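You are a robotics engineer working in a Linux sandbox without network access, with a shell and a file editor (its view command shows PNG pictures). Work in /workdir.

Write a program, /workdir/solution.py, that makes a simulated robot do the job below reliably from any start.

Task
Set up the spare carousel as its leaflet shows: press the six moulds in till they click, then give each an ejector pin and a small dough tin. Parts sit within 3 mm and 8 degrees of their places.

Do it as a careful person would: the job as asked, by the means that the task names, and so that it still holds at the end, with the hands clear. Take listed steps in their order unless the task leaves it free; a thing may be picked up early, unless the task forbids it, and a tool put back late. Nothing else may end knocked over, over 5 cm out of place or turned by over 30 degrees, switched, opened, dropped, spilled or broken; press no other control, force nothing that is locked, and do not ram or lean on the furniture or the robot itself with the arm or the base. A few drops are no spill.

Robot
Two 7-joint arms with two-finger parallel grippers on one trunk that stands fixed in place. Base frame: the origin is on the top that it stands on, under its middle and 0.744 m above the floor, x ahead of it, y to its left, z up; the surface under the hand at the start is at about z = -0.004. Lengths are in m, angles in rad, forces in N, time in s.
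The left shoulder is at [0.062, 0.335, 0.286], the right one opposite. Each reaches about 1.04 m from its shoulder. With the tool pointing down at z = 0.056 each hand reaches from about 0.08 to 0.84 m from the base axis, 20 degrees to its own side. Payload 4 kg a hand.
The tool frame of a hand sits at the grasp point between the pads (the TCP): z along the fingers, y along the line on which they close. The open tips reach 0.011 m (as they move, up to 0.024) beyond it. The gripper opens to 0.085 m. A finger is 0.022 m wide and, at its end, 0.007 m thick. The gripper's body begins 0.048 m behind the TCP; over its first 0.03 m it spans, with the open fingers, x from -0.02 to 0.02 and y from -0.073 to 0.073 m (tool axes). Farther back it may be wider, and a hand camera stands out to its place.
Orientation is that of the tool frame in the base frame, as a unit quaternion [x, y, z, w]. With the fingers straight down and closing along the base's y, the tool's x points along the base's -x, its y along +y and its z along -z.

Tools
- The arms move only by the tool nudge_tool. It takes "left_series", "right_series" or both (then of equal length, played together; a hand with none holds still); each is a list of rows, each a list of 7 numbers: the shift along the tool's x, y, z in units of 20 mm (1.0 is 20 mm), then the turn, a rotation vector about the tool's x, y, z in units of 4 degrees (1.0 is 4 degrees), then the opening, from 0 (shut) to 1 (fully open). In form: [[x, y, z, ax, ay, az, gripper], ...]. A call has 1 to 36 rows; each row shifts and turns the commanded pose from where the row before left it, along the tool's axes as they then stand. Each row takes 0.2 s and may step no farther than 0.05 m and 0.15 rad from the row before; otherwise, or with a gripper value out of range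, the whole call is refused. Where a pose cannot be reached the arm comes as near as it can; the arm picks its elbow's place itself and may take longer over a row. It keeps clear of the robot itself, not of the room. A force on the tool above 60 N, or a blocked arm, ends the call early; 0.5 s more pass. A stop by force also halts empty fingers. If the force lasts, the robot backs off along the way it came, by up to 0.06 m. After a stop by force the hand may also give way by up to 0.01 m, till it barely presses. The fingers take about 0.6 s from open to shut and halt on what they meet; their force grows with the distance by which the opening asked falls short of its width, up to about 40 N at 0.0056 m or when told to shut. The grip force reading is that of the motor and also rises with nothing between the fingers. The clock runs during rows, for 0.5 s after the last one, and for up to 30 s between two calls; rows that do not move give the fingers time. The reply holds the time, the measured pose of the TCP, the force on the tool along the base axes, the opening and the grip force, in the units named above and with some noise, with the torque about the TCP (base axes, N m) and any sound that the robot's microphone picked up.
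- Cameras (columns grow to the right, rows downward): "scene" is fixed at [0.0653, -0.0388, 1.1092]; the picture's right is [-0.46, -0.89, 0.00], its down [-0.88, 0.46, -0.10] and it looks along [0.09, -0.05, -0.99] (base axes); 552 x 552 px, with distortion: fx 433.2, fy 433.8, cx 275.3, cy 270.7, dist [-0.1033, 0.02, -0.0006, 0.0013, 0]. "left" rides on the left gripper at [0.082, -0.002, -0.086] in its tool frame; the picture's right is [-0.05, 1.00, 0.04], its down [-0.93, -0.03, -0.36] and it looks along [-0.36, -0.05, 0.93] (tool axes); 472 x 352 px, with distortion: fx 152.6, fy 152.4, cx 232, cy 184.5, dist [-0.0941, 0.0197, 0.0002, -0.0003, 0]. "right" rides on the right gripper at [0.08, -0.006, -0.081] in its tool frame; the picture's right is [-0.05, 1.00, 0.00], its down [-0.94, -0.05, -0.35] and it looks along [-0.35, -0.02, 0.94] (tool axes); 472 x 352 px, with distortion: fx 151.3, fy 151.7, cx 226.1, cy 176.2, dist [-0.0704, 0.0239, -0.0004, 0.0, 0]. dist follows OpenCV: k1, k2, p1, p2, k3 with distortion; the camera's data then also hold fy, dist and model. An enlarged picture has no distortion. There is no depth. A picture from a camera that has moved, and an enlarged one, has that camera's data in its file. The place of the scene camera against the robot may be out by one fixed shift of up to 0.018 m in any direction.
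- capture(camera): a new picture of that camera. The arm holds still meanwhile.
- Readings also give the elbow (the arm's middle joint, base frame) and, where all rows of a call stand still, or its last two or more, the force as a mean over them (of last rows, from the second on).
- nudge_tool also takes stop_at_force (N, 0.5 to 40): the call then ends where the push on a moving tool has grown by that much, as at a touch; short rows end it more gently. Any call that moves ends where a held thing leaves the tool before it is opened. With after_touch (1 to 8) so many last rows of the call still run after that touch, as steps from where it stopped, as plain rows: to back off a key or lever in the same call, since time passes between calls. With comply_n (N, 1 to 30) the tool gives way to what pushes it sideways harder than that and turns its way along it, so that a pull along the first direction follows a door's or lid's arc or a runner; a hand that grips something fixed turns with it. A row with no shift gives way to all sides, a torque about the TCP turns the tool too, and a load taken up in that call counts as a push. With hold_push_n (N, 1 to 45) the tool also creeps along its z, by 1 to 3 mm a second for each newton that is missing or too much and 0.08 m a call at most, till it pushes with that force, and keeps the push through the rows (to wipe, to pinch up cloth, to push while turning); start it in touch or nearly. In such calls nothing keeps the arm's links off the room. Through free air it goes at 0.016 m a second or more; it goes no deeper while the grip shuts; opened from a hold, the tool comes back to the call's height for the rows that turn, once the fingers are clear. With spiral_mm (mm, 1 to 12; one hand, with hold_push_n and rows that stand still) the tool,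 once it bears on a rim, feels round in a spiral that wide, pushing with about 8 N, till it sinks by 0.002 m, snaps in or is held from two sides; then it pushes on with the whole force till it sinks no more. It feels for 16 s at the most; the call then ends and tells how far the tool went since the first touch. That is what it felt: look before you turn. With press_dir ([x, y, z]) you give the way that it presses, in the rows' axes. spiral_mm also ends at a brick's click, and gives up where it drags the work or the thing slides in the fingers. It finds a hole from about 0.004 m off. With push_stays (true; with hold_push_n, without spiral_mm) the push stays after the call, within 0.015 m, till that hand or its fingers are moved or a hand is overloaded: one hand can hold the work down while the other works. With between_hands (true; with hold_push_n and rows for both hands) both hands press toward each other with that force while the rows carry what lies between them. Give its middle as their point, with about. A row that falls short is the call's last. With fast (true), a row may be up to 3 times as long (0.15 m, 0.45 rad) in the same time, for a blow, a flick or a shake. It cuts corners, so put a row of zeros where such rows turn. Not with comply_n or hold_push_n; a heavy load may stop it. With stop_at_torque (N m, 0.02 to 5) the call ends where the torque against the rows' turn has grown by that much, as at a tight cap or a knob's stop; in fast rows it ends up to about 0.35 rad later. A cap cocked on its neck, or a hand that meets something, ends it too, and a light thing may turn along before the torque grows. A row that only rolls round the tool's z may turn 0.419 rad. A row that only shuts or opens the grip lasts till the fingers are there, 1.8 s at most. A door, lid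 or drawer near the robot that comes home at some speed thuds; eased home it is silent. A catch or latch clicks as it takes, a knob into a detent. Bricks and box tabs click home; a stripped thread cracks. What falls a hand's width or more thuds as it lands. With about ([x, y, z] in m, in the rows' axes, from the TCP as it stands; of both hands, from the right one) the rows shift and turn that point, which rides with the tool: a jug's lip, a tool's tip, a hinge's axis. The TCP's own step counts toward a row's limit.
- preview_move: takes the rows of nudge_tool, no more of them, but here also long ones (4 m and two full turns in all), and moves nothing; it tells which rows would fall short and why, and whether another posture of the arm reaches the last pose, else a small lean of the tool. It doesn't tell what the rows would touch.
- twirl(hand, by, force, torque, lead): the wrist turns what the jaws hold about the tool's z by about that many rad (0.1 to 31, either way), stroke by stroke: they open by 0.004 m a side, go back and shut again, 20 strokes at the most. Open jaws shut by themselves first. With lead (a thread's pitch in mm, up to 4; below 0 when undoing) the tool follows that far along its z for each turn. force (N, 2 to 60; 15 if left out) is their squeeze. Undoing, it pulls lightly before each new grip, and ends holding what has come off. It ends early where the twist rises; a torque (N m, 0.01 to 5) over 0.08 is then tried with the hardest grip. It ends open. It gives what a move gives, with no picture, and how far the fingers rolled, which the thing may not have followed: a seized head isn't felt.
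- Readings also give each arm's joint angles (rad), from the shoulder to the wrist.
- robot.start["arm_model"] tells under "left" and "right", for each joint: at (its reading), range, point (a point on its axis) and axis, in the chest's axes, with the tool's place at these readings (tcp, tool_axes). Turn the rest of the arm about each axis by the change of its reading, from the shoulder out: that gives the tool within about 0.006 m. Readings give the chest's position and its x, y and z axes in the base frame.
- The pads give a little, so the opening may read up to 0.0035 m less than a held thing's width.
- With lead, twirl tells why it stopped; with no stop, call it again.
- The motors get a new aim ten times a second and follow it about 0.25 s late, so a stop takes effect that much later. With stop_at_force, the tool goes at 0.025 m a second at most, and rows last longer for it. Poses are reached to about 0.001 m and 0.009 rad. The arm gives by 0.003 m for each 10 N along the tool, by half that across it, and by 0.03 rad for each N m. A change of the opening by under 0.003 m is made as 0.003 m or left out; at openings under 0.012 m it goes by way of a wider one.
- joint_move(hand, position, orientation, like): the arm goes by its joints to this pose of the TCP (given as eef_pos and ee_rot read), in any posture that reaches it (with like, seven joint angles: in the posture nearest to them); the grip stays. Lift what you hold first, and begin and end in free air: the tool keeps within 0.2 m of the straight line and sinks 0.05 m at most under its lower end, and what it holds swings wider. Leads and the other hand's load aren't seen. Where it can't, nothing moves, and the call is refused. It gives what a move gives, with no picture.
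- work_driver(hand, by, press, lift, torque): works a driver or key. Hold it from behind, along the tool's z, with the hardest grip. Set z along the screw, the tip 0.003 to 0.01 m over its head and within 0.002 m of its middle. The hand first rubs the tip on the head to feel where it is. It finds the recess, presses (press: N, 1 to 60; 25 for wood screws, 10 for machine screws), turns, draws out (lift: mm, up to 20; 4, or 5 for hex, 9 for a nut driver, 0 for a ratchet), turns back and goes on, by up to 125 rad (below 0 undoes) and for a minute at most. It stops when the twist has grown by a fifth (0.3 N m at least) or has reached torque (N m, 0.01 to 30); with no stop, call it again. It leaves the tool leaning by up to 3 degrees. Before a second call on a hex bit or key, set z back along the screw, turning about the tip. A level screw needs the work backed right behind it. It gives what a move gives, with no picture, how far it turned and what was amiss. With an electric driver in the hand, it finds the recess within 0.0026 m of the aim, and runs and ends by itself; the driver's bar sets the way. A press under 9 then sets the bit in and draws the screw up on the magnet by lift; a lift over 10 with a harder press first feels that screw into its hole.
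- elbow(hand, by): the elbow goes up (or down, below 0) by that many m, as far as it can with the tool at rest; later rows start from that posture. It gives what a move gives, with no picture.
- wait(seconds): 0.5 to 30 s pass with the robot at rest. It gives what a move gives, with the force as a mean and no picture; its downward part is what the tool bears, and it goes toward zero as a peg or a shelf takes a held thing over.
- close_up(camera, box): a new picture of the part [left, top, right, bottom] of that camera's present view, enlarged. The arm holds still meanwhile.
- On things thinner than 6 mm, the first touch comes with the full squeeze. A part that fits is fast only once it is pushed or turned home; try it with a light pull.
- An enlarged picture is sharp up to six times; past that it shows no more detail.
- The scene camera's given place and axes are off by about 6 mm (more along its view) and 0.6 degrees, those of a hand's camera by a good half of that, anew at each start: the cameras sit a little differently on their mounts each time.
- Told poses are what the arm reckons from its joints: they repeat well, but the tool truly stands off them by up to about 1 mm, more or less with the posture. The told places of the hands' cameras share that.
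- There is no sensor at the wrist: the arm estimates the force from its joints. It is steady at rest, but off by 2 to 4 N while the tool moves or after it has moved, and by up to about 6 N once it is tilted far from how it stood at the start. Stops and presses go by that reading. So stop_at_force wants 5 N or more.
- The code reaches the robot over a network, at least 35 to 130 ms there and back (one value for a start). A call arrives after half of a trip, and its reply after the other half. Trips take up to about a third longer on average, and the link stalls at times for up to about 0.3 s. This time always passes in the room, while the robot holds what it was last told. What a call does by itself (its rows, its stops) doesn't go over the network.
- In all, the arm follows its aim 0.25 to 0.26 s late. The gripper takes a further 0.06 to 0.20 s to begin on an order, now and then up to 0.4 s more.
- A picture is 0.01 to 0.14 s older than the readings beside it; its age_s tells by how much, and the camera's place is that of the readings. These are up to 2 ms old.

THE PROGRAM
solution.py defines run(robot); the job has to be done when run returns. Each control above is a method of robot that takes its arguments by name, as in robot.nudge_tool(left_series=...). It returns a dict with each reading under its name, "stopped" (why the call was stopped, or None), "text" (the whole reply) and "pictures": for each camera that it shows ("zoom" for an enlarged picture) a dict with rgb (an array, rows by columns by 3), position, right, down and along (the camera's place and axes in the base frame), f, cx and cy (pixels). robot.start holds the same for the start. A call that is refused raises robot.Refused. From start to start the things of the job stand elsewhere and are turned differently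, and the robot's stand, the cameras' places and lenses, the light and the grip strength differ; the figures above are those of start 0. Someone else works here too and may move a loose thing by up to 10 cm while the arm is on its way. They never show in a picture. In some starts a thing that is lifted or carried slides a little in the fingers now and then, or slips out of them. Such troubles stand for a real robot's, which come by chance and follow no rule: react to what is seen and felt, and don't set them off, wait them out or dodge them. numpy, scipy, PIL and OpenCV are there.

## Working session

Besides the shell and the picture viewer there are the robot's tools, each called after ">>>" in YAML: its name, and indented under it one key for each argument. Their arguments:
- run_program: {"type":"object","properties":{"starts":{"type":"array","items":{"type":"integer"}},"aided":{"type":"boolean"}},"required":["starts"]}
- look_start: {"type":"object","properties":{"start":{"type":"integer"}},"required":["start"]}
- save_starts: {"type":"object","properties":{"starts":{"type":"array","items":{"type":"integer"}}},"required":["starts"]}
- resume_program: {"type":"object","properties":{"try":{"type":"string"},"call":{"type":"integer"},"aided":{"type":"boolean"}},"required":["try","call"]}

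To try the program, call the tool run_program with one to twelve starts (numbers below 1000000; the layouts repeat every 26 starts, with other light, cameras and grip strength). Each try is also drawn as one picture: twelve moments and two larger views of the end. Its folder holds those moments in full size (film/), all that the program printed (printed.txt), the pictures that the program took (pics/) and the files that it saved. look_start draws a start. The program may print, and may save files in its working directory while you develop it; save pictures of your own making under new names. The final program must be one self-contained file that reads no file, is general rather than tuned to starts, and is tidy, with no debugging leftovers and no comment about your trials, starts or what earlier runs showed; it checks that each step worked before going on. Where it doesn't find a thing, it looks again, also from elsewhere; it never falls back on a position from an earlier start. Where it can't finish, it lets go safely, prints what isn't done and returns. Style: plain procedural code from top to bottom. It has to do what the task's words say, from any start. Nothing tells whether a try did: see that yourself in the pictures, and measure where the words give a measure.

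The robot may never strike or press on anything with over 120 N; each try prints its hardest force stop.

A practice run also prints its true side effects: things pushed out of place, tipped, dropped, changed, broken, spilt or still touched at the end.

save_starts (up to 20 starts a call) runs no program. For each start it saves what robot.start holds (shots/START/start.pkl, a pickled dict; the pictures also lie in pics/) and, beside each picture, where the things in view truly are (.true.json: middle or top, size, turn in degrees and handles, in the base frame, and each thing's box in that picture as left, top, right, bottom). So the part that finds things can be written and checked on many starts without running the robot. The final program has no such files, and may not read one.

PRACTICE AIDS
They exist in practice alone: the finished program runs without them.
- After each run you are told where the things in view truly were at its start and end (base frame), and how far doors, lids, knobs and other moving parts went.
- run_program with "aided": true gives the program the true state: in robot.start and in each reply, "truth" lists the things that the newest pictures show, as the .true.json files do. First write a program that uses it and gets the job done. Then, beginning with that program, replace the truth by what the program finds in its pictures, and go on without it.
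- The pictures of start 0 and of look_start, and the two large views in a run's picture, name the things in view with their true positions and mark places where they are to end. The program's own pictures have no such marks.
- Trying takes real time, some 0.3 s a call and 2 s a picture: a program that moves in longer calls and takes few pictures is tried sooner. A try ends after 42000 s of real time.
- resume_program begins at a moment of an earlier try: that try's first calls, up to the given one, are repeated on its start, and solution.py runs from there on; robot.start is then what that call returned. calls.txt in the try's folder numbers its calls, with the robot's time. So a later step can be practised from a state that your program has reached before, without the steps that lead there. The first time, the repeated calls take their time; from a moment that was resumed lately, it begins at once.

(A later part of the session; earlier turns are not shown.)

```bash
cd /workdir; cat dev/p3_arm.py dev/p4_move.py dev/p5_survey.py
```

```text
# ---------------------------------------------------------------- a model of the arms

def pointing(heading, lean=0.0):
    """Tool axes for fingers that point down, with the camera toward heading and the tips leant that way."""
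    heading, lean = np.broadcast_arrays(heading, lean)
    return Rotation.from_euler("ZY", np.stack([heading + np.pi, lean + np.pi], -1)).as_matrix()


def bearing_of(hand, place):
    offset = place - SHOULDER[hand]
    return np.arctan2(offset[..., 1], offset[..., 0])


def posture(hand, place, axes):
    """Joint angles with the elbow straight up, for a pose of the tool or for rows of poses."""
    wrist = place - WRIST_TO_TOOL * axes[..., 2]
    bearing = bearing_of(hand, wrist)
    out, up = apart(wrist, SHOULDER[hand]), wrist[..., 2] - SHOULDER[hand][2]
    bend = np.arccos(np.clip((out ** 2 + up ** 2 - UPPER_ARM ** 2 - FOREARM ** 2) / (2 * UPPER_ARM * FOREARM), -1, 1))
    pitch = np.arctan2(out, up) - np.arctan2(FOREARM * np.sin(bend), UPPER_ARM + FOREARM * np.cos(bend))
    forearm = Rotation.from_euler("ZY", np.stack([bearing, pitch + bend], -1))
    local = forearm.inv().as_matrix() @ (axes * [-1, -1, 1])
    roll = np.arctan(local[..., 1, 2] / (local[..., 0, 2] + 1e-9))
    rest = Rotation.from_rotvec(-roll[..., None] * UP).as_matrix() @ local
    flex, spin = np.arctan2(rest[..., 0, 2], rest[..., 2, 2]), np.arctan2(rest[..., 1, 0], rest[..., 1, 1])
    side = SIDE[hand]
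    return np.stack([side * bearing, pitch, 0 * pitch, bend, -side * roll, flex, -side * spin], -1)


def within_limits(joints, slack=0.0):
    return ((joints > LOWEST_JOINTS - slack) & (joints < HIGHEST_JOINTS + slack)).all(-1)


def links(hand, joints):
    """Elbow, wrist, tool place and tool axes for rows of joint angles."""
    side = SIDE[hand]
    angles = np.atleast_2d(joints) * [side, 1, -side, 1, -side, 1, -side]
    upper = Rotation.from_euler("ZY", angles[:, :2])
    forearm = upper * Rotation.from_euler("ZY", angles[:, 2:4])
    axes = (forearm * Rotation.from_euler("ZYZ", angles[:, 4:])).as_matrix() * [-1, -1, 1]
    elbow = SHOULDER[hand] + UPPER_ARM * upper.apply(UP)
    wrist = elbow + FOREARM * forearm.apply(UP)
    return elbow, wrist, wrist + WRIST_TO_TOOL * axes[..., 2], axes


def tip_reach(opening):
    """How far the finger tips reach beyond the tool's point."""
    return np.interp(opening, [0, 0.022, 0.04, 0.0545, 0.07, 0.085], [0.024, 0.0237, 0.0224, 0.0201, 0.0162, 0.0107])


def hand_spheres(opening):
    """The hand as spheres in the tool frame, the fingers first: x, y, z, radius and the room wanted around each."""
    half, tip = opening / 2, tip_reach(opening)
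    side = [(x, half + 0.004, tip - 0.004, 0.005, 0.01) for x in (-0.007, 0.007)]
    side += [(0, half + 0.005, tip - 0.019, 0.012, 0.01), (0, half + 0.012, tip - 0.037, 0.015, 0.012),
             (0, half + 0.017, tip - 0.055, 0.018, 0.015), (0, 0.05, -0.07, 0.023, 0.02),
             (0.055, 0.025, -0.152, 0.035, 0.04)]
    body = [(0, 0, -0.095, 0.042, 0.025), (-0.04, 0, -0.09, 0.026, 0.03), (0.087, 0, -0.097, 0.032, 0.04)]
    body += [(0, 0, z, 0.05, 0.04) for z in (-0.15, -0.2, -0.25, -0.31)]
    return np.array([(x, sign * y, *rest) for x, y, *rest in side for sign in (-1, 1)] + body)


def arm_spheres(hand, joints, spheres):
    """Middles (for each row of joints), radii and wanted room of the hand's spheres and the arm's."""
    elbow, wrist, place, axes = links(hand, joints)
    arm = [elbow + share * (wrist - elbow) for share in (0, 0.25, 0.5, 0.75)]
    arm += [elbow + share * (SHOULDER[hand] - elbow) for share in (0.2, 0.4)]
    middles = np.hstack([place[:, None] + spheres[:, :3] @ axes.transpose(0, 2, 1), np.stack(arm, 1)])
    return middles, np.r_[spheres[:, 3], [0.06] * len(arm)], np.r_[spheres[:, 4], [0.04] * len(arm)]


def crowding(hand, joints, spheres, columns):
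    """For each row of joints and each sphere: 0 with all the room it wants, 1 where it meets a column."""
    middles, radii, wanted = arm_spheres(hand, joints, spheres)
    result = np.zeros(middles.shape[:2])
    for index, points in enumerate(middles.transpose(1, 0, 2)):
        margin, centre = radii[index] + wanted[index], points.mean(0)
        near = columns[(columns[:, 3] > points[:, 2].min() - margin)
                       & (apart(columns, centre) - columns[:, 2] < apart(points, centre).max() + margin)]
        beside, above = apart(points[:, None], near) - near[:, 2], points[:, 2:] - near[:, 3]
        gaps = np.hypot(beside.clip(0), above.clip(0)) + np.maximum(beside, above).clip(None, 0)
        result[:, index] = (margin - gaps.min(1, initial=margin)) / wanted[index]
    return result


def part_column(job, part):
    slant = slant_of(part.axis)
    radius = (WIDTH[part.kind] + 0.6 * HEIGHT[part.kind] * np.sin(slant)) * job.scale / 2 + 0.002
    return (*middle_of(part)[:2], radius, part.top[2] + rest_height(part.kind, np.pi - slant) * job.scale)


def obstacles(job, hand, other_joints, but=(9, 9)):
    """All that a hand has to keep clear of, as columns, but for the parts at one place."""
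    middles, radii, _ = arm_spheres(other_hand(hand), other_joints, hand_spheres(FULL_OPENING))
    columns = TRUNK_COLUMNS + [(x, y, radius, 1.0) for (x, y, _), radius in zip(middles[0], radii)]
    x, y, top = job.middle
    columns += [(x, y, 9.0, bench_height(job)), (x, y, DISC_RADIUS * job.scale, top), (x, y, 0.012, top + 0.012)]
    columns += [(*seat[:2], 0.029 * job.scale, top + SEATED_TOP["tin" if count == 3 else "mould"] * job.scale)
                for seat, count in zip(job.seats, job.filled) if count and apart(seat, but) > 0.012]
    columns += [part_column(job, part) for part in job.loose if apart(part.top, but) > 0.012]
    return np.vstack([columns, job.clutter])


def other_hand(hand):
    return "left" if hand == "right" else "right"


def bench_height(job):
    return job.middle[2] - DISC_TOP * job.scale


def seated_top(job, kind, seat):
    return job.seats[seat] + SEATED_TOP[kind] * job.scale * UP


def waiting_seats(job, kind):
    return [seat for seat in range(6) if job.filled[seat] == KINDS.index(kind)]


def parking_pose(job, hand):
    """An arm folded up, and swung outward as far as it takes to leave the work to the other one."""
    for bearing in SIDE[hand] * np.radians(np.arange(45, -86, -10)):
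        place = SHOULDER[hand] * [1, 1, 0] + 0.3 * level(bearing) + SURVEY_HEIGHT * UP
        if apart(place, job.middle) > 0.85:
            break
    return place, pointing(bearing)


def detours(hand, joints):
    """A posture, and others with the tool raised above it or drawn toward the middle of its reach."""
    _, _, place, axes = links(hand, joints)
    inward = (0.38 - apart(place, SHOULDER[hand])) * level(bearing_of(hand, place))
    top = max(SURVEY_HEIGHT - place[0, 2], 0)
    places = np.vstack([place + share * inward + rise * UP for share, rise in
                        ((0, 0.05), (0.2, 0.1), (0.6, 0.03), (1, 0.06), (0, top), (1, top), (1.3, top))])
    others = posture(hand, places, axes)
    return [joints, *others[within_limits(others)]]


def route(hand, start, goal, spheres, columns):
    """The shortest way by the joints that is no tighter than its ends, as postures; None if all collide."""
    allowed = np.maximum(crowding(hand, [start, goal], spheres, columns).max(0), 0.3) + 0.1
    ways = [np.array([start, first, second, goal]) for first in detours(hand, start) for second in detours(hand, goal)]
    best, least = None, 0.6
    for way in sorted(ways, key=lambda way: np.abs(np.diff(way, axis=0)).sum()):
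        steps = [np.linspace(a, b, 2 + int(np.abs((b - a) * [4, 4, 4, 3, 2, 2, 1]).max() / 0.2))
                 for a, b in zip(way, way[1:])]
        excess = (crowding(hand, np.vstack(steps), spheres, columns) - allowed).max()
        if excess < least:
            best, least = way, excess
        if least <= 0:
            break
    return best


# ---------------------------------------------------------------- moving and looking

def command(job, control, **arguments):
    """Use a control, keep its readings and note a click; True unless it was stopped."""
    job.now = control(**arguments)
    heard = job.now["text"].partition("heard:")[2]
    job.clicked = job.clicked or "snap" in heard or "click" in heard
    return not job.now["stopped"]


def tool_pose(readings, hand):
    return np.array(readings[hand + "_eef_pos"]), Rotation.from_quat(readings[hand + "_ee_rot"]).as_matrix()


def nudge(job, hand, rows, **options):
    """Play rows of shifts (m) and turns (rad) in the tool's axes, with the jaws as last set."""
    series = [[*(row[:3] / 0.02), *(np.degrees(row[3:]) / 4), job.opening[hand] / FULL_OPENING] for row in rows]
    return command(job, job.robot.nudge_tool, **{hand + "_series": np.array(series).tolist()}, **options)


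def set_jaws(job, hand, opening):
    opening = float(np.clip(opening, 0, FULL_OPENING))
    if opening != job.opening[hand]:
        job.opening[hand] = opening
        nudge(job, hand, np.zeros((2, 6)))


def slide(job, hand, place, axes=None, step=0.02, **options):
    """A short straight move; True unless it was stopped."""
    here, turned = tool_pose(job.now, hand)
    spin = np.zeros(3) if axes is None else Rotation.from_matrix(turned.T @ axes).as_rotvec()
    count = min(1 + int(max(np.linalg.norm(place - here) / step, np.linalg.norm(spin) / 0.08)), 36)
    frames = turned @ Rotation.from_rotvec(np.outer(np.arange(count), spin / count)).as_matrix()
    return nudge(job, hand, np.c_[(place - here) @ frames, np.tile(spin, (count, 1))] / count, **options)


def lower(job, hand, place, axes, force, step=0.004):
    """Go toward a pose till something is met twice at the same height; how far above the pose that is."""
    height = np.inf
    for _ in range(4):
        free = slide(job, hand, place, axes, step, stop_at_force=force)
        before, height = height, job.now[hand + "_eef_pos"][2] - place[2]
        if free or before - height < 0.001:
            break
    return height


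def rise(job, hand, by):
    return slide(job, hand, tool_pose(job.now, hand)[0] + by * UP)


def swing(job, hand, joints):
    """Go to a posture by the joints; True if the arm got there. A late report of a lost part doesn't stop it."""
    _, _, places, frames = links(hand, joints)
    try:
        free = command(job, job.robot.joint_move, hand=hand, position=places[0].tolist(),
                       orientation=Rotation.from_matrix(frames[0]).as_quat().tolist(), like=joints.tolist())
    except job.robot.Refused:
        return False
    return free or ("left the tool" in job.now["text"] and not job.held and swing(job, hand, joints))


def travel(job, hand, place, axes):
    """Go to a pose in free air by a clear way; True if the tool got there."""
    goal = posture(hand, place, axes)
    start = np.array(job.now[hand + "_joint angles"])
    spheres = hand_spheres(job.now[hand + "_opening"])
    if job.held and job.held.hand == hand:
        spheres = np.vstack([spheres, (*middle_of(job.held), 0.03, 0.015)])
    columns = obstacles(job, hand, job.now[other_hand(hand) + "_joint angles"])
    way = route(hand, start, goal, spheres, columns) if within_limits(goal) else None
    if way is None:
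        return False
    job.parked.discard(hand)
    for first, second in zip(way, way[1:]):
        legs = int(np.ceil(np.abs((second - first) * [1, 1, 0.2, 0.7, 0.2, 0.2, 0.2]).max()))
        if not all(swing(job, hand, joints) for joints in np.linspace(first, second, legs + 1)[1:]):
            return False
    return np.linalg.norm(tool_pose(job.now, hand)[0] - place) < 0.01


def park(job, hand):
    if hand not in job.parked and travel(job, hand, *parking_pose(job, hand)):
        job.parked.add(hand)


def capture(job, hand):
    picture = as_picture(job.robot.capture(camera=hand)["pictures"][hand], hand)
    return correct(picture, job.camera_error.get(hand, np.zeros(6)))


def look(job, hand, points):
    """An enlarged picture from a hand's camera that takes in these points."""
    view = as_picture(job.robot.start["pictures"][hand])
    (first_place, first_axes), (place, axes) = tool_pose(job.robot.start, hand), tool_pose(job.now, hand)
    view.place, view.axes = place + axes @ first_axes.T @ (view.place - first_place), axes @ first_axes.T @ view.axes
    size = np.array(view.rgb.shape[1::-1])
    pixels = project(view, np.reshape(points, (-1, 3))).clip(0, size)
    half = size * max((np.ptp(pixels, axis=0) / size).max(), 1 / 6) / 2
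    middle = np.clip((pixels.min(0) + pixels.max(0)) / 2, half, size - half)
    box = np.round(np.r_[middle - half, middle + half]).astype(int).tolist()
    picture = as_picture(job.robot.close_up(camera=hand, box=box)["pictures"]["zoom"], hand)
    return correct(picture, job.camera_error.get(hand, np.zeros(6)))


def view_from_above(job, hand, target, radius, height, turn, aside=0.0):
    """Move over a target, as far as the arm's reach allows, and take its picture; None if it can't."""
    heading = bearing_of(hand, target) + turn
    wish = target - 0.025 * level(heading) + aside * level(heading + np.pi / 2)
    out = np.clip(apart(wish, SHOULDER[hand]), 0.27, 0.58) * level(bearing_of(hand, wish))
    park(job, other_hand(hand))
    if not travel(job, hand, SHOULDER[hand] * [1, 1, 0] + out + height * UP, pointing(heading)):
        return None
    set_jaws(job, hand, FULL_OPENING)
    return look(job, hand, around(target, radius))


# ---------------------------------------------------------------- getting to know the bench

def raise_hands(job):
    """Bring both hands above all that stands on the bench, and in from the wall."""
    for hand in SIDE:
        place, _ = tool_pose(job.now, hand)
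        place[2] = SURVEY_HEIGHT
        slide(job, hand, place)
        slide(job, hand, place - max(apart(place, SHOULDER[hand]) - 0.42, 0) * level(bearing_of(hand, place)))


def stations(job, bearings):
    """Places high over the work from which to look: hand, bearing from its shoulder, and place."""
    for hand, degrees in product(("left", "right"), bearings):
        bearing = SIDE[hand] * np.radians(degrees)
        place = SHOULDER[hand] * [1, 1, 0] + 0.38 * level(bearing) + SURVEY_HEIGHT * UP
        if apart(place, job.middle) < 0.66:
            yield hand, bearing, place


def tiles(job, hand, bearing, place):
    """Two enlarged pictures of the bench under a station."""
    under = np.r_[place[:2], job.middle[2]]
    return [look(job, hand, around(under + out * level(bearing), 0.19)) for out in (-0.13, 0.2)]


def survey(job):
    """Pictures of the whole work place: sets of three for depth, and enlarged ones for the parts."""
    triples, enlarged = [], []
    for hand, bearing, place in stations(job, (60, 30, 0, -30, -60, -90, -120)):
        park(job, other_hand(hand))
        heading = bearing + SIDE[hand] * np.pi / 2
        if travel(job, hand, place + 0.045 * level(bearing), pointing(heading)):
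            enlarged += tiles(job, hand, bearing, place)
            outer = capture(job, hand)
            slide(job, hand, place)
            middle = capture(job, hand)
            slide(job, hand, place - 0.045 * level(heading))
            triples.append([middle, outer, capture(job, hand)])
    return triples, enlarged


def map_clutter(job, triples):
    """Columns for all that stands on the bench, and for the wall behind the leaflets."""
    columns = cloud_columns([raised_points(triple, bench_height(job)) for triple in triples])
    from_robot = apart(columns[:, None], np.array(TRUNK_COLUMNS)).min(1)
    job.clutter = columns[from_robot > 0.09]
    tall = columns[(from_robot > 0.25) & (columns[:, 3] > 0.2)]
    if len(tall) > 30:
        slope, offset = np.polyfit(tall[:, 1], tall[:, 0], 1)
        behind = [offset + 0.02, 0] + 50 * unit(np.array([1, -slope]))
        job.clutter = np.vstack([job.clutter, (*behind, 50, 2.0)])


def clear_clutter(job, top, radius):
    """Drop the columns that only stand for a thing that is known by itself."""
    job.clutter = job.clutter[(apart(job.clutter, top) > radius + 0.022) | (job.clutter[:, 3] > top[2] + 0.03)]


def feel_disc(job, hand):
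    """The height of the disc, by a light touch between its seats; None if that fails."""
    between = (job.seats + np.roll(job.seats, 1, 0)) / 2
    spot = min(job.middle + 0.65 * (between - job.middle), key=lambda spot: abs(apart(spot, SHOULDER[hand]) - 0.4))
    axes = pointing(bearing_of(hand, spot) - 1.7)
    place = spot + tip_reach(0) * UP
    set_jaws(job, hand, 0)
    if not travel(job, hand, place + 0.04 * UP, axes):
        return None
    slide(job, hand, place + 0.018 * UP, axes, 0.005, stop_at_force=6)
    above = lower(job, hand, place - 0.02 * UP, axes, 5, 0.001) - 0.02
    rise(job, hand, 0.08)
    return spot[2] + above if abs(above) < 0.018 else None


def calibrate(job, hand):
    """Find how a hand's camera is mounted from views of the empty seats; the first hand also measures the disc."""
    sightings = []
    for height, turn, aside in ((0.22, 1.7, 0), (SURVEY_HEIGHT, 0.7, 0.12), (0.22, 0, 0),
                                (SURVEY_HEIGHT, -0.7, -0.12), (0.22, -1.7, 0)):
        picture = view_from_above(job, hand, job.middle, 0.135, height, turn, aside)
        pixels = sight_seats(picture, job.middle, 0.035) if picture else []
        if len(pixels) >= 3:
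            sightings.append((picture, pixels))
    if len(sightings) < 3:
        return False
    if job.camera_error:
        job.camera_error[hand] = adjust_camera(sightings, job.middle[2], 0.0001)[0]
        return True
    _, job.middle, turn, job.scale = adjust_camera(sightings, job.middle[2], 0.01)
    job.seats = seat_places(job.middle, turn, job.scale)
    clear_clutter(job, job.middle, DISC_RADIUS * job.scale)
    height = feel_disc(job, hand)
    if height is None:
        return False
    job.camera_error[hand], job.middle, turn, job.scale = adjust_camera(sightings, height, 0.0001)
    job.seats = seat_places(job.middle, turn, job.scale)
    return True


def remember(job, part):
    """Enter a part in the list of loose parts, unless it is only a detail of something else; True if it is entered."""
    middle = middle_of(part)
    near = [other for other in job.loose
            if apart(middle_of(other), middle) < 0.4 * (WIDTH[other.kind] + WIDTH[part.kind])]
    buried = (apart(job.clutter, middle) < 0.012) & (job.clutter[:, 3] > middle[2] + 0.045)
    outdone = [other for other in near if other.kind not in (part.kind, "pin")
               and (part.kind == "pin" or other.share > part.share)]
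    if buried.sum() > 1 or outdone or sum(apart(place, part.top) < 0.006 for place in job.missed) > 1:
        return False
    job.loose = [other for other in job.loose if not any(other is old for old in near)] + [part]
    clear_clutter(job, part.top, WIDTH[part.kind] * job.scale / 2)
    return True


def behind_carousel(job, picture, point):
    """Whether the line of sight to a point passes through the carousel or the parts on it."""
    pixel = project(picture, point)
    return any(apart(on_level(picture, pixel, job.middle[2] + above)[0], job.middle) < share * DISC_RADIUS * job.scale
               for above, share in ((0, 1.0), (SEATED_TOP["mould"] * any(job.filled), 0.95)))


def notice(job, picture):
    """Remember the parts that a picture shows standing on the bench or the tray."""
    for kind in KINDS[min(job.filled):]:
        height = bench_height(job) + (HEIGHT[kind] + TRAY_TOP * (kind == "tin")) * job.scale
        for part in sorted(upright_parts(picture, kind, job.scale, height), key=lambda part: part.share):
            if not behind_carousel(job, picture, part.top):
                remember(job, part)


def shows_part(job, picture, kind, top, reach):
    """The upright part that a picture shows near a place; None if there is none."""
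    top, share = fit_upright(picture, kind, job.scale, top, reach)
    if share > (0.3 if kind == "pin" else 0.4) and right_colour(picture, kind, top):
        return SimpleNamespace(kind=kind, top=top, axis=UP, share=share)
    return None


def settle(job, part):
    """Bring a part's height into line with what it rests on; False if it can't be resting at that height."""
    lowest = part.top[2] - rest_height(part.kind, slant_of(part.axis)) * job.scale
    on_disc = apart(middle_of(part), job.middle) < DISC_RADIUS * job.scale and lowest > job.middle[2] - 0.015
    above = lowest - (job.middle[2] if on_disc else bench_height(job))
    if abs(above) < 0.004:
        part.top = part.top - above * UP
    return above < 0.035 if on_disc else -0.005 < above < 0.014


def sure_parts(job, kind):
    return sum(part.kind == kind and part.share > 0.45 for part in job.loose)


def search(job, kind, near):
    """Look at a place from three sides for a part that has been moved, or has fallen in any way."""
    hand = min(job.camera_error, key=lambda hand: abs(apart(near, SHOULDER[hand]) - 0.42) + 0.1 * (hand in job.parked))
    near = np.r_[near[:2], bench_height(job)]
    known = sure_parts(job, kind)
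    pics = list(filter(None, (view_from_above(job, hand, near, 0.15, 0.24, turn) for turn in (-1.6, 0, 1.6))))
    for picture in pics:
        notice(job, picture)
    for seat in waiting_seats(job, kind):
        parts = list(filter(None, (shows_part(job, pic, kind, seated_top(job, kind, seat), 0.002) for pic in pics)))
        if len(parts) > 1:
            remember(job, max(parts, key=lambda part: part.share))
    if sure_parts(job, kind) > known or len(pics) < 2:
        return
    seated = [SimpleNamespace(kind=name, top=seated_top(job, name, seat), axis=UP)
              for seat in range(6) for name in KINDS[:job.filled[seat]] or ["seat"]]
    for picture in pics:
        hide_edges(picture, job.loose + seated, job.scale)
    centres = level_grid(near + 0.015 * UP, 0.1, 0.1).reshape(-1, 3)
    over_disc = centres[apart(centres, job.middle) < DISC_RADIUS + 0.06] + DISC_TOP * UP
    for part in tumbled_parts(pics, kind, job.scale, [*centres, *over_disc]):
        if part.share > 0.3 and settle(job, part) and remember(job, part):
            break


def bare_spots(job, pictures):
    """Places among the moulds and pins where a picture shows nothing but the bench."""
    tops = np.reshape([part.top for part in job.loose if part.kind != "tin"], (-1, 3))
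    return [spot for spot in level_grid([*job.middle[:2], bench_height(job)], 0.66, 0.06).reshape(-1, 3)
            if spot[0] > 0.08 and (apart(tops, spot) < 0.15).any()
            and any(in_view(pic, around(spot, 0.05)).all() and patch_look(pic, spot, 0.035)[1] < 0.04 for pic in pictures)]


def explore(job):
    """Find the carousel, the things around it and the loose parts; False if the carousel isn't found."""
    job.middle, _ = find_disc([as_picture(picture) for picture in job.robot.start["pictures"].values()])
    raise_hands(job)
    triples, enlarged = survey(job)
    map_clutter(job, triples)
    for hand in sorted(SIDE, key=lambda hand: apart(job.middle, SHOULDER[hand])):
        if apart(job.middle, SHOULDER[hand]) < 0.78 and not calibrate(job, hand):
            calibrate(job, hand)
    for picture in enlarged:
        notice(job, correct(picture, job.camera_error.get(picture.hand, np.zeros(6))))
    job.bare = bare_spots(job, enlarged)
    return bool(job.camera_error)
```

```bash
cd /workdir; cat dev/p6_plan.py
```

```text
# ---------------------------------------------------------------- choosing grips

def grip_on(job, kind, by_foot=False):
    width, depth, bite, squeeze = GRIPS[kind][by_foot]
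    return SimpleNamespace(width=width * job.scale, depth=depth, bite=bite, squeeze=squeeze)


def grip_place(job, part, grip, axes):
    """Where the tool stands when it pinches a part; a low part is taken nearer to the fingers' lower corners."""
    pinch = part.top - grip.depth * part.axis
    room = rest_height(part.kind, slant_of(part.axis)) * job.scale - grip.depth * part.axis[2] - TIP_ROOM
    corner = finger_corner(axes, grip.bite)
    back = np.clip(1 + room / np.minimum(corner[..., 2:], -1e-3), 0, 1)
    return pinch - back * corner - (tip_reach(grip.width) - grip.bite) * axes[..., 2]


def finger_corner(axes, reach):
    """The way to the fingers' lower corners from a point on the tool's axis, so far behind their tips."""
    return reach * axes[..., 2] - 0.011 * np.clip(10 * axes[..., 2:, 0], -1, 1) * axes[..., 0]


def hover_place(place, axes):
    """Where the tool stands to get a good view of a place at which it works."""
    return place - LIFT * axes[..., 2] - 0.012 * axes[..., 0] + 0.04 * axes[..., 2:, 0] ** 4 * UP


def pose_costs(hand, places, axes, opening, columns):
    """How tight and awkward it is to work at each of some poses; infinite where it can't be done."""
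    joints, above, hover = (posture(hand, points, axes)
                            for points in (places, places + LIFT * UP, hover_place(places, axes)))
    usable = within_limits(np.array([joints, above, hover])).all(0) & (axes[:, 2, 2] < -0.3)
    usable &= np.ptp([joints[:, 4], above[:, 4], hover[:, 4]], axis=0) < 0.8
    costs = np.full(len(places), np.inf)
    if usable.any():
        joints = joints[usable]
        tight = np.maximum(*(crowding(hand, rows, hand_spheres(opening), columns) for rows in (joints, hover[usable])))
        awkward = 0.02 * joints[:, 6] ** 2 + 0.1 * joints[:, 4] ** 2 + 4 * (joints[:, 3] - 2.42).clip(0)
        risky = (tight ** 2).sum(1) + 30 * (tight[:, FINGER_SPHERES:].max(1) - 0.6).clip(0)
        costs[usable] = np.where(tight.max(1) > 1, np.inf, risky + awkward)
    return costs


def best_heading(job, hand, part, grip, lean):
    """Cost and tool axes of the roomiest way to hold a part where it is, with this lean against its axis."""
    tilt = Rotation.from_euler("ZY", [np.arctan2(part.axis[1], part.axis[0]), slant_of(part.axis)])
    axes = tilt.as_matrix() @ pointing(np.arange(36) * np.pi / 18, lean)
    places = grip_place(job, part, grip, axes)
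    columns = obstacles(job, hand, posture(other_hand(hand), *parking_pose(job, other_hand(hand))), part.top)
    costs = pose_costs(hand, places, axes, grip.width + JAW_ROOM, columns) + 3 * abs(axes[:, 2, 1])
    for failed_hand, failed_place, failed_axes in job.failed:
        alike = (apart(places, failed_place) < 0.02) & (np.abs(axes - failed_axes).max((1, 2)) < 0.35)
        costs += 2.0 * alike * (failed_hand == hand)
    return costs.min() + 0.2 * (hand in job.parked), axes[costs.argmin()]


def plan_seating(job, kind, parts):
    """The part, seat, hand and tool axes to go on with, so that the other parts find seats too; or None."""
    seats = waiting_seats(job, kind) if parts else []
    seated = [SimpleNamespace(kind=kind, top=seated_top(job, kind, seat), axis=UP) for seat in seats]
    costs, plans = np.full((len(parts), len(seats)), 100.0), {}
    grip = grip_on(job, kind)
    for lean, hand in product(LEANS, job.camera_error):
        takes, puts = ([best_heading(job, hand, part, grip, lean) for part in group] for group in (parts, seated))
        for row, column in np.ndindex(costs.shape):
            cost = takes[row][0] + puts[column][0] + 2 * lean ** 2 + 0.5 * abs(lean)
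            if cost < costs[row, column] and parts[row].axis[2] >= -0.3:
                costs[row, column] = cost
                plans[row, column] = SimpleNamespace(hand=hand, part=parts[row], seat=seats[column], cost=cost,
                                                     grip=grip, take_axes=takes[row][1], put_axes=puts[column][1])
    costs += np.reshape([4 * max(0.55 - part.share, 0) for part in parts], (-1, 1))
    pairs = [pair for pair in zip(*linear_sum_assignment(costs)) if pair in plans]
    return plans[min(pairs, key=lambda pair: costs[pair])] if pairs else None


def rest_costs(kind, slants):
    """How bad it is to set a part down at these slants: it should stay so, and be as upright as can be."""
    return 20 * (np.abs(slants[:, None] - RESTS[kind]) + 0.4 * RESTS[kind]).min(1)


def plan_turning(job, kind, parts):
    """The part, hand, grip and tool axes with which to lay a part down elsewhere, better turned; or None."""
    plans = []
    for part, hand, lean in product(parts, job.camera_error, np.radians(np.arange(-180, 180, 10))):
        upturned = bool(part.axis[2] < -0.3)
        for by_foot in {upturned, upturned or kind == "pin" and bool(part.axis[2] < 0.7)}:
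            grip = grip_on(job, kind, by_foot)
            cost, axes = best_heading(job, hand, part, grip, lean)
            cost += rest_costs(kind, np.arccos(np.cos(BENCH_LEANS[1:-1] - lean))).min()
            if cost < np.inf and (not by_foot or np.cos(lean) < 0.2):
                plans.append(SimpleNamespace(hand=hand, part=part, seat=None, cost=cost, grip=grip, take_axes=axes))
    return min(plans, key=lambda plan: plan.cost, default=None)


def choose(job, kind):
    """What to do next with a part of this kind, or None. Fallen parts come first, as they may be in the way."""
    parts = [part for part in job.loose if part.kind == kind]
    fallen = [part for part in parts if part.axis[2] < 0.97 or part.top[2] > job.middle[2]]
    return (plan_seating(job, kind, fallen) or plan_turning(job, kind, fallen)
            or plan_seating(job, kind, parts) or plan_turning(job, kind, parts))


def resting_pose(job):
    """The tool's pose that lays the held part on a bare spot, with room to take it again; or None."""
    held, columns = job.held, obstacles(job, job.held.hand, job.now[other_hand(job.held.hand) + "_joint angles"])
    axes = pointing(*np.array(list(product(np.arange(12) * np.pi / 6, BENCH_LEANS))).T)
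    slanted = axes @ held.axis
    unrest = rest_costs(held.kind, slant_of(slanted))
    tops = slanted * [1, 1, 0] * HEIGHT[held.kind] / 2 + np.outer(rest_height(held.kind, slant_of(slanted)), UP)
    again = pointing(np.arctan2(-slanted[:, 1], -slanted[:, 0]), 0.85)
    raised, opening, poses = columns[columns[:, 3] > bench_height(job)], WIDTH[held.kind] * job.scale + JAW_ROOM, []
    for spot in job.bare:
        places = spot + tops * job.scale - axes @ held.top
        costs = unrest + pose_costs(held.hand, places + 0.004 * UP, axes, opening, columns)
        costs += pose_costs(held.hand, spot + 0.03 * UP + 0 * tops, again, opening, columns).clip(0, 6)
        costs += 150 * max(0.06 - (apart(raised, spot) - raised[:, 2]).min(), 0)
        poses += [pose for pose in zip(costs, places, axes) if pose[0] < np.inf]
    return min(poses, key=lambda pose: pose[0])[1:] if poses else None
```

```bash
cd /workdir; cat dev/p7_job.py dev/log.py
```

```text
# ---------------------------------------------------------------- taking

def look_again(job, hand, part, radius):
    """A loose part as a new picture shows it; None if it is no longer there."""
    picture = look(job, hand, around(part.top, radius))
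    notice(job, picture)
    job.loose = [other for other in job.loose if apart(other.top, part.top) > 0.018]
    if part.axis[2] == 1:
        found = shows_part(job, picture, part.kind, part.top, 0.018)
    else:
        tops = level_grid(part.top, 0.012, 0.001).reshape(-1, 3)
        top, axis, share = fit_pose([picture], part.kind, job.scale, tops, part.axis)
        top = on_level(picture, project(picture, top), part.top[2])[0]
        found = SimpleNamespace(kind=part.kind, top=top, axis=axis, share=share) if share > 0.3 else None
    if found and remember(job, found):
        return found
    job.missed.append(part.top)
    return None


def approach(job, plan):
    """Bring the open hand over the part."""
    place = grip_place(job, plan.part, plan.grip, plan.take_axes)
    job.failed.append((plan.hand, place, plan.take_axes))
    park(job, other_hand(plan.hand))
    set_jaws(job, plan.hand, plan.grip.width + JAW_ROOM)
    return travel(job, plan.hand, hover_place(place, plan.take_axes), plan.take_axes)


def has_room(job, hand, part, place, axes):
    columns = obstacles(job, hand, job.now[other_hand(hand) + "_joint angles"], part.top)
    return crowding(hand, posture(hand, place + 0.002 * UP, axes), hand_spheres(job.opening[hand]), columns).max() <= 1


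def still_held(job):
    if job.held and (job.now[job.held.hand + "_grasp_force"] < 6 or job.now[job.held.hand + "_opening"] < 0.003):
        job.held = None
    return job.held is not None


def pinch(job, hand, part, grip):
    """Shut the jaws on a part, and open them again unless they find its width."""
    set_jaws(job, hand, grip.width - grip.squeeze)
    if -0.0045 < job.now[hand + "_opening"] - grip.width < 0.003:
        here, turned = tool_pose(job.now, hand)
        beside = (part.top - grip.depth * part.axis - here) @ turned * [0, 1, 0]
        job.held = SimpleNamespace(hand=hand, kind=part.kind, top=(part.top - here) @ turned - beside,
                                   axis=part.axis @ turned)
    if still_held(job):
        job.failed.pop()
    else:
        set_jaws(job, hand, grip.width + JAW_ROOM)
    job.loose = [other for other in job.loose if other is not part]


def take(job, plan):
    """Go down to a part in two steps with a look before each, pinch it and lift it; True if it is in the fingers."""
    hand, part, axes = plan.hand, plan.part, plan.take_axes
    place = grip_place(job, part, plan.grip, axes)
    rim_on_ground = part.kind == "tin" and part.axis[2] < -0.3
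    for radius, above in ((0.075, 0.035), (0.045, -0.003 * rim_on_ground)):
        part = look_again(job, hand, part, radius)
        if part is None:
            break
        askew = (part.axis @ axes[:, 1]) * np.cross(part.axis, axes[:, 1])
        axes = Rotation.from_rotvec(askew).as_matrix() @ axes
        place = grip_place(job, part, plan.grip, axes)
        if not has_room(job, hand, part, place, axes):
            break
        slide(job, hand, place + (above + 0.018) * UP, axes, 0.01)
        if lower(job, hand, place + above * UP, axes, 6) > 0.003:
            break
    else:
        pinch(job, hand, part, plan.grip)
    slide(job, hand, place + CARRY_HEIGHT * job.scale * UP, axes, 0.015)
    return still_held(job)


# ---------------------------------------------------------------- placing

def aim(job, plan):
    """The tool's pose that seats the held part, from a picture of the part and of its place; None if that is hidden."""
    held = job.held
    here, turned = tool_pose(job.now, held.hand)
    under = "seat" if held.kind == "mould" else "mould"
    top, target = here + turned @ held.top, seated_top(job, under, plan.seat)
    picture = look(job, held.hand, [around(top, 0.035), around(target, 0.04)])
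    top, axis, share = fit_held(picture, held.kind, job.scale, top, turned @ held.axis, turned)
    if share > 0.3:
        held.top, held.axis = (top - here) @ turned, axis @ turned
    target, share = fit_upright(picture, under, job.scale, target, 0.008)
    if share < 0.3:
        return None
    job.seats[plan.seat, :2] = target[:2]
    tilt = np.cross(plan.put_axes @ held.axis, UP)
    axes = Rotation.from_rotvec(tilt * (np.linalg.norm(tilt) > 0.04)).as_matrix() @ plan.put_axes
    return seated_top(job, held.kind, plan.seat) - axes @ held.top, axes


def press(job, hand, force):
    """Push down harder step by step till there is a click, this force is reached or the fingers slide; ease off."""
    place, axes = tool_pose(job.now, hand)
    step, count = np.r_[-0.0025 * UP @ axes, np.zeros(3)], 0
    while (not job.clicked and count < 24 and np.linalg.norm(job.now[hand + "_wrist_force"]) < force
           and job.now[hand + "_eef_pos"][2] > place[2] - 0.006):
        count += 1
        if not nudge(job, hand, [step]):
            return
    if count:
        nudge(job, hand, [-step] * count)


def insert_mould(job, hand, place, axes):
    """Feel the mould's spigot into its seat and press it down; True if it is in the seat."""
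    if lower(job, hand, place, axes, 10, 0.002) > 0.0035 and still_held(job):
        nudge(job, hand, np.zeros((3, 6)), hold_push_n=12, spiral_mm=4, press_dir=(-UP @ axes).tolist())
    if job.now[hand + "_eef_pos"][2] > place[2] + 0.0035 or not still_held(job):
        return False
    press(job, hand, 36)
    return True


def press_rim(job, hand, seat):
    """Press a mould that stands in its seat home with the finger tips on its rim."""
    here, axes = tool_pose(job.now, hand)
    set_jaws(job, hand, 0.0504 * job.scale - 0.007)
    place = seated_top(job, "mould", seat) - finger_corner(axes, tip_reach(job.opening[hand]))
    slide(job, hand, place + 0.012 * UP, axes, 0.01)
    lower(job, hand, place - 0.003 * UP, axes, 8, 0.002)
    press(job, hand, 51)
    rise(job, hand, 0.03)
    slide(job, hand, here, axes)


def set_in(job, hand, place, axes, seat):
    """Lower a pin or a tin into its mould as far as the fingers can go; True if nothing was in the way."""
    corner = place + finger_corner(axes, tip_reach(job.now[hand + "_opening"]))
    short = max(seated_top(job, "mould", seat)[2] + TIP_ROOM - corner[2], 0)
    return lower(job, hand, place + short * UP, axes, 5, 0.002) < 0.003


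def is_seated(job, hand, kind, seat):
    """Whether a picture shows the part straight and at its depth in its place."""
    top = seated_top(job, kind, seat)
    part = shows_part(job, look(job, hand, around(top, 0.042)), kind, top, 0.005)
    return part is not None and apart(part.top, top) < 0.0022


def secure(job, hand, kind, seat):
    """Count a part that has clicked or is seen in its place; a mould that hasn't clicked is pressed first."""
    if not job.clicked and not is_seated(job, hand, kind, seat):
        return False
    if kind == "mould" and not job.clicked:
        press_rim(job, hand, seat)
        if not job.clicked:
            print("A mould was pressed down with full force, but no click was heard.")
    job.filled[seat] += 1
    job.loose = [part for part in job.loose if apart(part.top, job.seats[seat]) > 0.012]
    return True


def put(job, plan):
    """Bring the held part to its seat, leave it there and check it; True if it is seated."""
    hand, kind, axes = plan.hand, job.held.kind, plan.put_axes
    over = np.r_[job.seats[plan.seat, :2], bench_height(job) + (CARRY_HEIGHT + HEIGHT[kind]) * job.scale]
    over -= axes @ job.held.top
    behind = over - (0.04 + 0.06 * axes[2, 0]) * unit(axes[:, 0] * [1, 1, 0])
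    stand = behind if within_limits(posture(hand, behind, axes)) else over
    for _ in range(3):
        pose = travel(job, hand, stand, plan.put_axes) and still_held(job) and aim(job, plan)
        if not pose or not within_limits(posture(hand, *pose), 0.05):
            break
        place, axes = pose
        slide(job, hand, np.r_[place[:2], max(over[2], place[2] + ENTRY[kind] + 0.01)], axes, 0.015)
        if still_held(job) and slide(job, hand, place + ENTRY[kind] * UP, axes, 0.008) and still_held(job):
            if insert_mould(job, hand, place, axes) if kind == "mould" else set_in(job, hand, place, axes, plan.seat):
                set_jaws(job, hand, WIDTH[kind] * job.scale + 0.008)
        rise(job, hand, ENTRY[kind] + 0.025)
        if not still_held(job):
            slide(job, hand, hover_place(place, axes), axes)
            return secure(job, hand, kind, plan.seat)
    return False


def set_down(job, origin):
    """Lay the held part on a bare spot, or else back at the pose where it was taken, and let go of it."""
    hand, kind = job.held.hand, job.held.kind
    for place, axes in filter(None, (resting_pose(job), origin)):
        if travel(job, hand, place + CARRY_HEIGHT * UP, axes) or not still_held(job):
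            break
    if still_held(job):
        here, axes = tool_pose(job.now, hand)
        lower(job, hand, np.r_[here[:2], place[2] - 0.002], axes, 5)
    job.held = None
    set_jaws(job, hand, WIDTH[kind] * job.scale + JAW_ROOM)
    rise(job, hand, CARRY_HEIGHT)


# ---------------------------------------------------------------- the job

def carry_out(job, plan):
    """Seat a part or turn it over, and look for it if it has ended up anywhere but in a seat."""
    kind, hand = plan.part.kind, plan.hand
    others = sure_parts(job, kind) - (plan.part.share > 0.45)
    job.clicked = False
    if not approach(job, plan):
        return
    for seat in waiting_seats(job, kind):
        if apart(plan.part.top, job.seats[seat]) < 0.004 and secure(job, hand, kind, seat):
            return
    if take(job, plan) and plan.seat is not None and put(job, plan):
        return
    if still_held(job):
        set_down(job, (grip_place(job, plan.part, plan.grip, plan.take_axes), plan.take_axes))
    if sure_parts(job, kind) <= others:
        job.mishaps.append(tool_pose(job.now, hand)[0])
        search(job, kind, job.mishaps[-1])


def search_everywhere(job, kind):
    """Search the work place spot by spot, from where parts went missing, till there is something to do."""
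    spots = [spot for spot in level_grid([0.3, job.middle[1], 0], 0.66, 0.22).reshape(-1, 3)
             if spot[0] > 0 and apart(spot, job.middle) < 0.7 and apart(spot, list(SHOULDER.values())).min() < 0.72]
    for spot in sorted(spots, key=lambda spot: apart(spot, job.mishaps or [job.middle]).min()):
        search(job, kind, spot)
        plan = choose(job, kind)
        if plan:
            return plan
    return None


def fill(job, kind):
    """Give every seat its part of this kind; True if all have it."""
    for _ in range(24):
        plan = waiting_seats(job, kind) and (choose(job, kind) or search_everywhere(job, kind))
        if not plan:
            break
        carry_out(job, plan)
    return not waiting_seats(job, kind)


def run(robot):
    job = SimpleNamespace(robot=robot, now=robot.start, clicked=False, held=None, parked=set(), camera_error={},
                          opening=dict.fromkeys(SIDE, FULL_OPENING), scale=1.0, middle=None, seats=np.zeros((6, 3)),
                          filled=[0] * 6, loose=[], clutter=np.zeros((0, 4)), bare=[], failed=[], missed=[],
                          mishaps=[])
    if not explore(job):
        print("Not done: the carousel wasn't found.")
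        return
    for kind in KINDS:
        if not fill(job, kind):
            break
    for hand in SIDE:
        park(job, hand)
    for index, kind in enumerate(KINDS):
        lacking = sum(count <= index for count in job.filled)
        if lacking:
            print(f"Not done: {lacking} of the six seats lack their {kind}.")


# ---- dev logging
np.set_printoptions(precision=4, suppress=True, linewidth=200)
_command = command
_N = [0]
def command(job, control, **a):
    _N[0] += 1
    hand = a.get("hand") or ("left" if "left_series" in a else "right")
    rows = a.get(hand + "_series")
    what = "jm %s q %s" % (np.array(a["position"]), np.round(a["like"], 2)) if "like" in a else "nudge n%d d%s g%.1f %s" % (len(rows), np.round(np.sum(rows, 0)[:3] * 20, 1), rows[-1][6] * 85, {k: v for k, v in a.items() if "series" not in k and "dir" not in k} or "") if rows else str(a)
    try:
        ok = _command(job, control, **a)
    except job.robot.Refused as e:
        print("  !! REFUSED", hand, what, e)
        raise
    r = job.now
    x = [l for l in r["text"].split("\n") if not l.startswith(("t:", "left_", "right_", "chest", "left joints", "right joints"))]
    x = [l[:18] + "..force" if "changed by as much" in l else l for l in x]
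    print("   #%d %.0f %s %s -> %s F%s op %.1f/%.0f q3 %.2f %s" % (_N[0], r["t"], hand[0], what, np.array(r[hand + "_eef_pos"]), r[hand + "_wrist_force"], r[hand + "_opening"] * 1000, r[hand + "_grasp_force"], r[hand + "_joint angles"][2], x or ""))
    return ok
def _wrap(name, before=None, after=None):
    f = globals().get(name)
    def g(*a, **k):
        if before: before(*a, **k)
        r = f(*a, **k)
        if after: after(r, *a, **k)
        return r
    if f: globals()[name] = g
def _count(*a, **k): _N[0] += 1
def _loose(job): return " | ".join(k + " " + " ".join("%d,%d(%.2f%s)" % (p.top[0] * 1000, p.top[1] * 1000, p.share, "" if p.axis[2] > .97 else " ax%s" % np.round(p.axis, 2)) for p in job.loose if p.kind == k) for k in KINDS)
_S = {}
def _save(job):
    import pickle, copy
    _S[_N[0]] = copy.deepcopy({k: v for k, v in vars(job).items() if k not in ("robot", "now")} | {"now": {k: v for k, v in job.now.items() if k != "pictures"}})
_wrap("capture", _count)
_wrap("look", _count, lambda r, job, *a: (print("   #%d look" % _N[0]), _save(job)))
_wrap("explore", None, lambda r, job: print("EXPLORED", r, job.middle, "scale %.4f" % job.scale, job.camera_error, "\nLOOSE", _loose(job)))
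def _lean(axes, axis): return np.degrees(np.arctan2(axis @ axes[:, 0], -axis @ axes[:, 2]))
_T = [0]
def _tic(*a): _T[0] = __import__("time").time()
def _toc(): return "%.1fs" % (__import__("time").time() - _T[0])
_wrap("choose", _tic, lambda p, job, kind: (_save(job), print("PLAN #%d" % _N[0], kind, job.filled, *((p.hand, p.part.top, "" if p.part.axis[2] == 1 else np.round(p.part.axis, 2), "seat", p.seat, "tilt %.0f lean %.0f cost %.2f" % (_lean(p.take_axes, UP), _lean(p.take_axes, p.part.axis), p.cost)) if p else ("NONE", _loose(job))), _toc())))
_wrap("take", None, lambda r, job, *a: r or print("TAKE FAILED #%d" % _N[0], _loose(job)))
_wrap("put", lambda *a: _P.append(1), lambda r, job, *a: (_P.clear(), r or print("PUT FAILED #%d" % _N[0])))
_wrap("travel", None, lambda r, job, hand, place, axes: r or print("TRAVEL FAILED #%d" % _N[0], hand, place))
_wrap("look_again", None, lambda r, job, hand, part, *a: print("  AGAIN", *(("d", (r.top - part.top) * 1000, "" if r.axis[2] == 1 else np.round(r.axis, 2), "%.2f" % r.share) if r else ("GONE",))))
_wrap("has_room", None, lambda r, *a: r or print("NO ROOM #%d" % _N[0]))
_wrap("search", lambda job, kind, *a: print("SEARCH #%d" % _N[0], kind, *a), lambda r, job, kind, *a: print("FOUND #%d" % _N[0], _loose(job).split(" | ")[KINDS.index(kind)]))
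_wrap("tumbled_parts", _tic, lambda r, *a: print("  TUMBLED", _toc(), *("%.2f %s %s" % (p.share, np.round(p.top * 1000), np.round(p.axis, 2)) for p in r[:6])))
_wrap("fit_held", None, lambda r, pic, kind, scale, top, axis, T: print("AIM held d", (r[0] - top) @ T * 1000, "axis", axis @ T, r[1] @ T, "share %.2f" % r[2]))
_A = []
_wrap("aim", lambda job, plan: _A.append(job.seats[plan.seat].copy()), lambda r, job, plan: print("AIM target", (job.seats[plan.seat] - _A[-1]) * 1000) if r else print("NO TARGET #%d" % _N[0]))
_L = [None]
_wrap("fit_upright", None, lambda r, *a: _L.__setitem__(0, r))
_wrap("is_seated", None, lambda r, job, hand, kind, seat: print("SEATED" if r else "NOT SEATED #%d" % _N[0], kind, (_L[0][0] - seated_top(job, kind, seat)) * 1000, "%.2f" % _L[0][1]))
_wrap("press_rim", None, lambda r, job, *a: print("RIM PRESS #%d" % _N[0], job.clicked))
_wrap("resting_pose", None, lambda r, job: print("REST #%d" % _N[0], *((r[0], "tilt %.0f" % _lean(r[1], UP), "axis", np.round(r[1] @ job.held.axis, 2)) if r else ("NONE",))))
_fill = fill
def fill(job, kind):
    r = _fill(job, kind)
    if not r: print("STAGE FAILED", kind)
    return (r or GO_ON) and kind != STOP_AFTER
_P = []
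_travel = travel
_R = []
def travel(job, hand, place, axes):
    """let go of parts on the way on purpose, to practise recovery"""
    if not _R: _R.append(np.random.default_rng(SEED + int(job.robot.start["pictures"]["left"]["f"] * 1000)))
    rng = _R[0]
    if job.held and _P and _P.pop() and rng.random() < DROP[job.held.kind] and abs(_lean(tool_pose(job.now, hand)[1], UP) - _lean(axes, UP)) < 20:
        here, turned = tool_pose(job.now, hand)
        d = unit((place - here) * [1, 1, 0]); u = rng.uniform(-0.3, 1)
        if u > 0: _travel(job, hand, here + max(u * np.linalg.norm(place - here) - 0.09, 0) * d, turned if u < 0.5 else axes)
        step = list(d * (u > 0) * 0.03 @ tool_pose(job.now, hand)[1] / 0.02) + [0, 0, 0]
        g = job.opening[hand] / FULL_OPENING; o = min((job.now[hand + "_opening"] + 0.008) / FULL_OPENING, 1)
        print("DROPPING #%d u %.2f" % (_N[0], u))
        command(job, job.robot.nudge_tool, **{hand + "_series": [[float(x) for x in r] for r in [step + [g], step + [g], step + [o], [0] * 6 + [o], [0] * 6 + [o]]]})
        job.opening[hand] = o * FULL_OPENING
        return False
    return _travel(job, hand, place, axes)
GO_ON = True
STOP_AFTER = None
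SEED = 0
DROP = {"mould": 0, "pin": 0, "tin": 0}
_run = run
def run(robot):
    import traceback, pickle
    try:
        _run(robot)
    except Exception:
        traceback.print_exc(file=__import__("sys").stdout)
        print("CRASH")
    pickle.dump(_S, open("states.pkl", "wb"))
    print("END #%d" % _N[0])
    print("=" * 1500)
```

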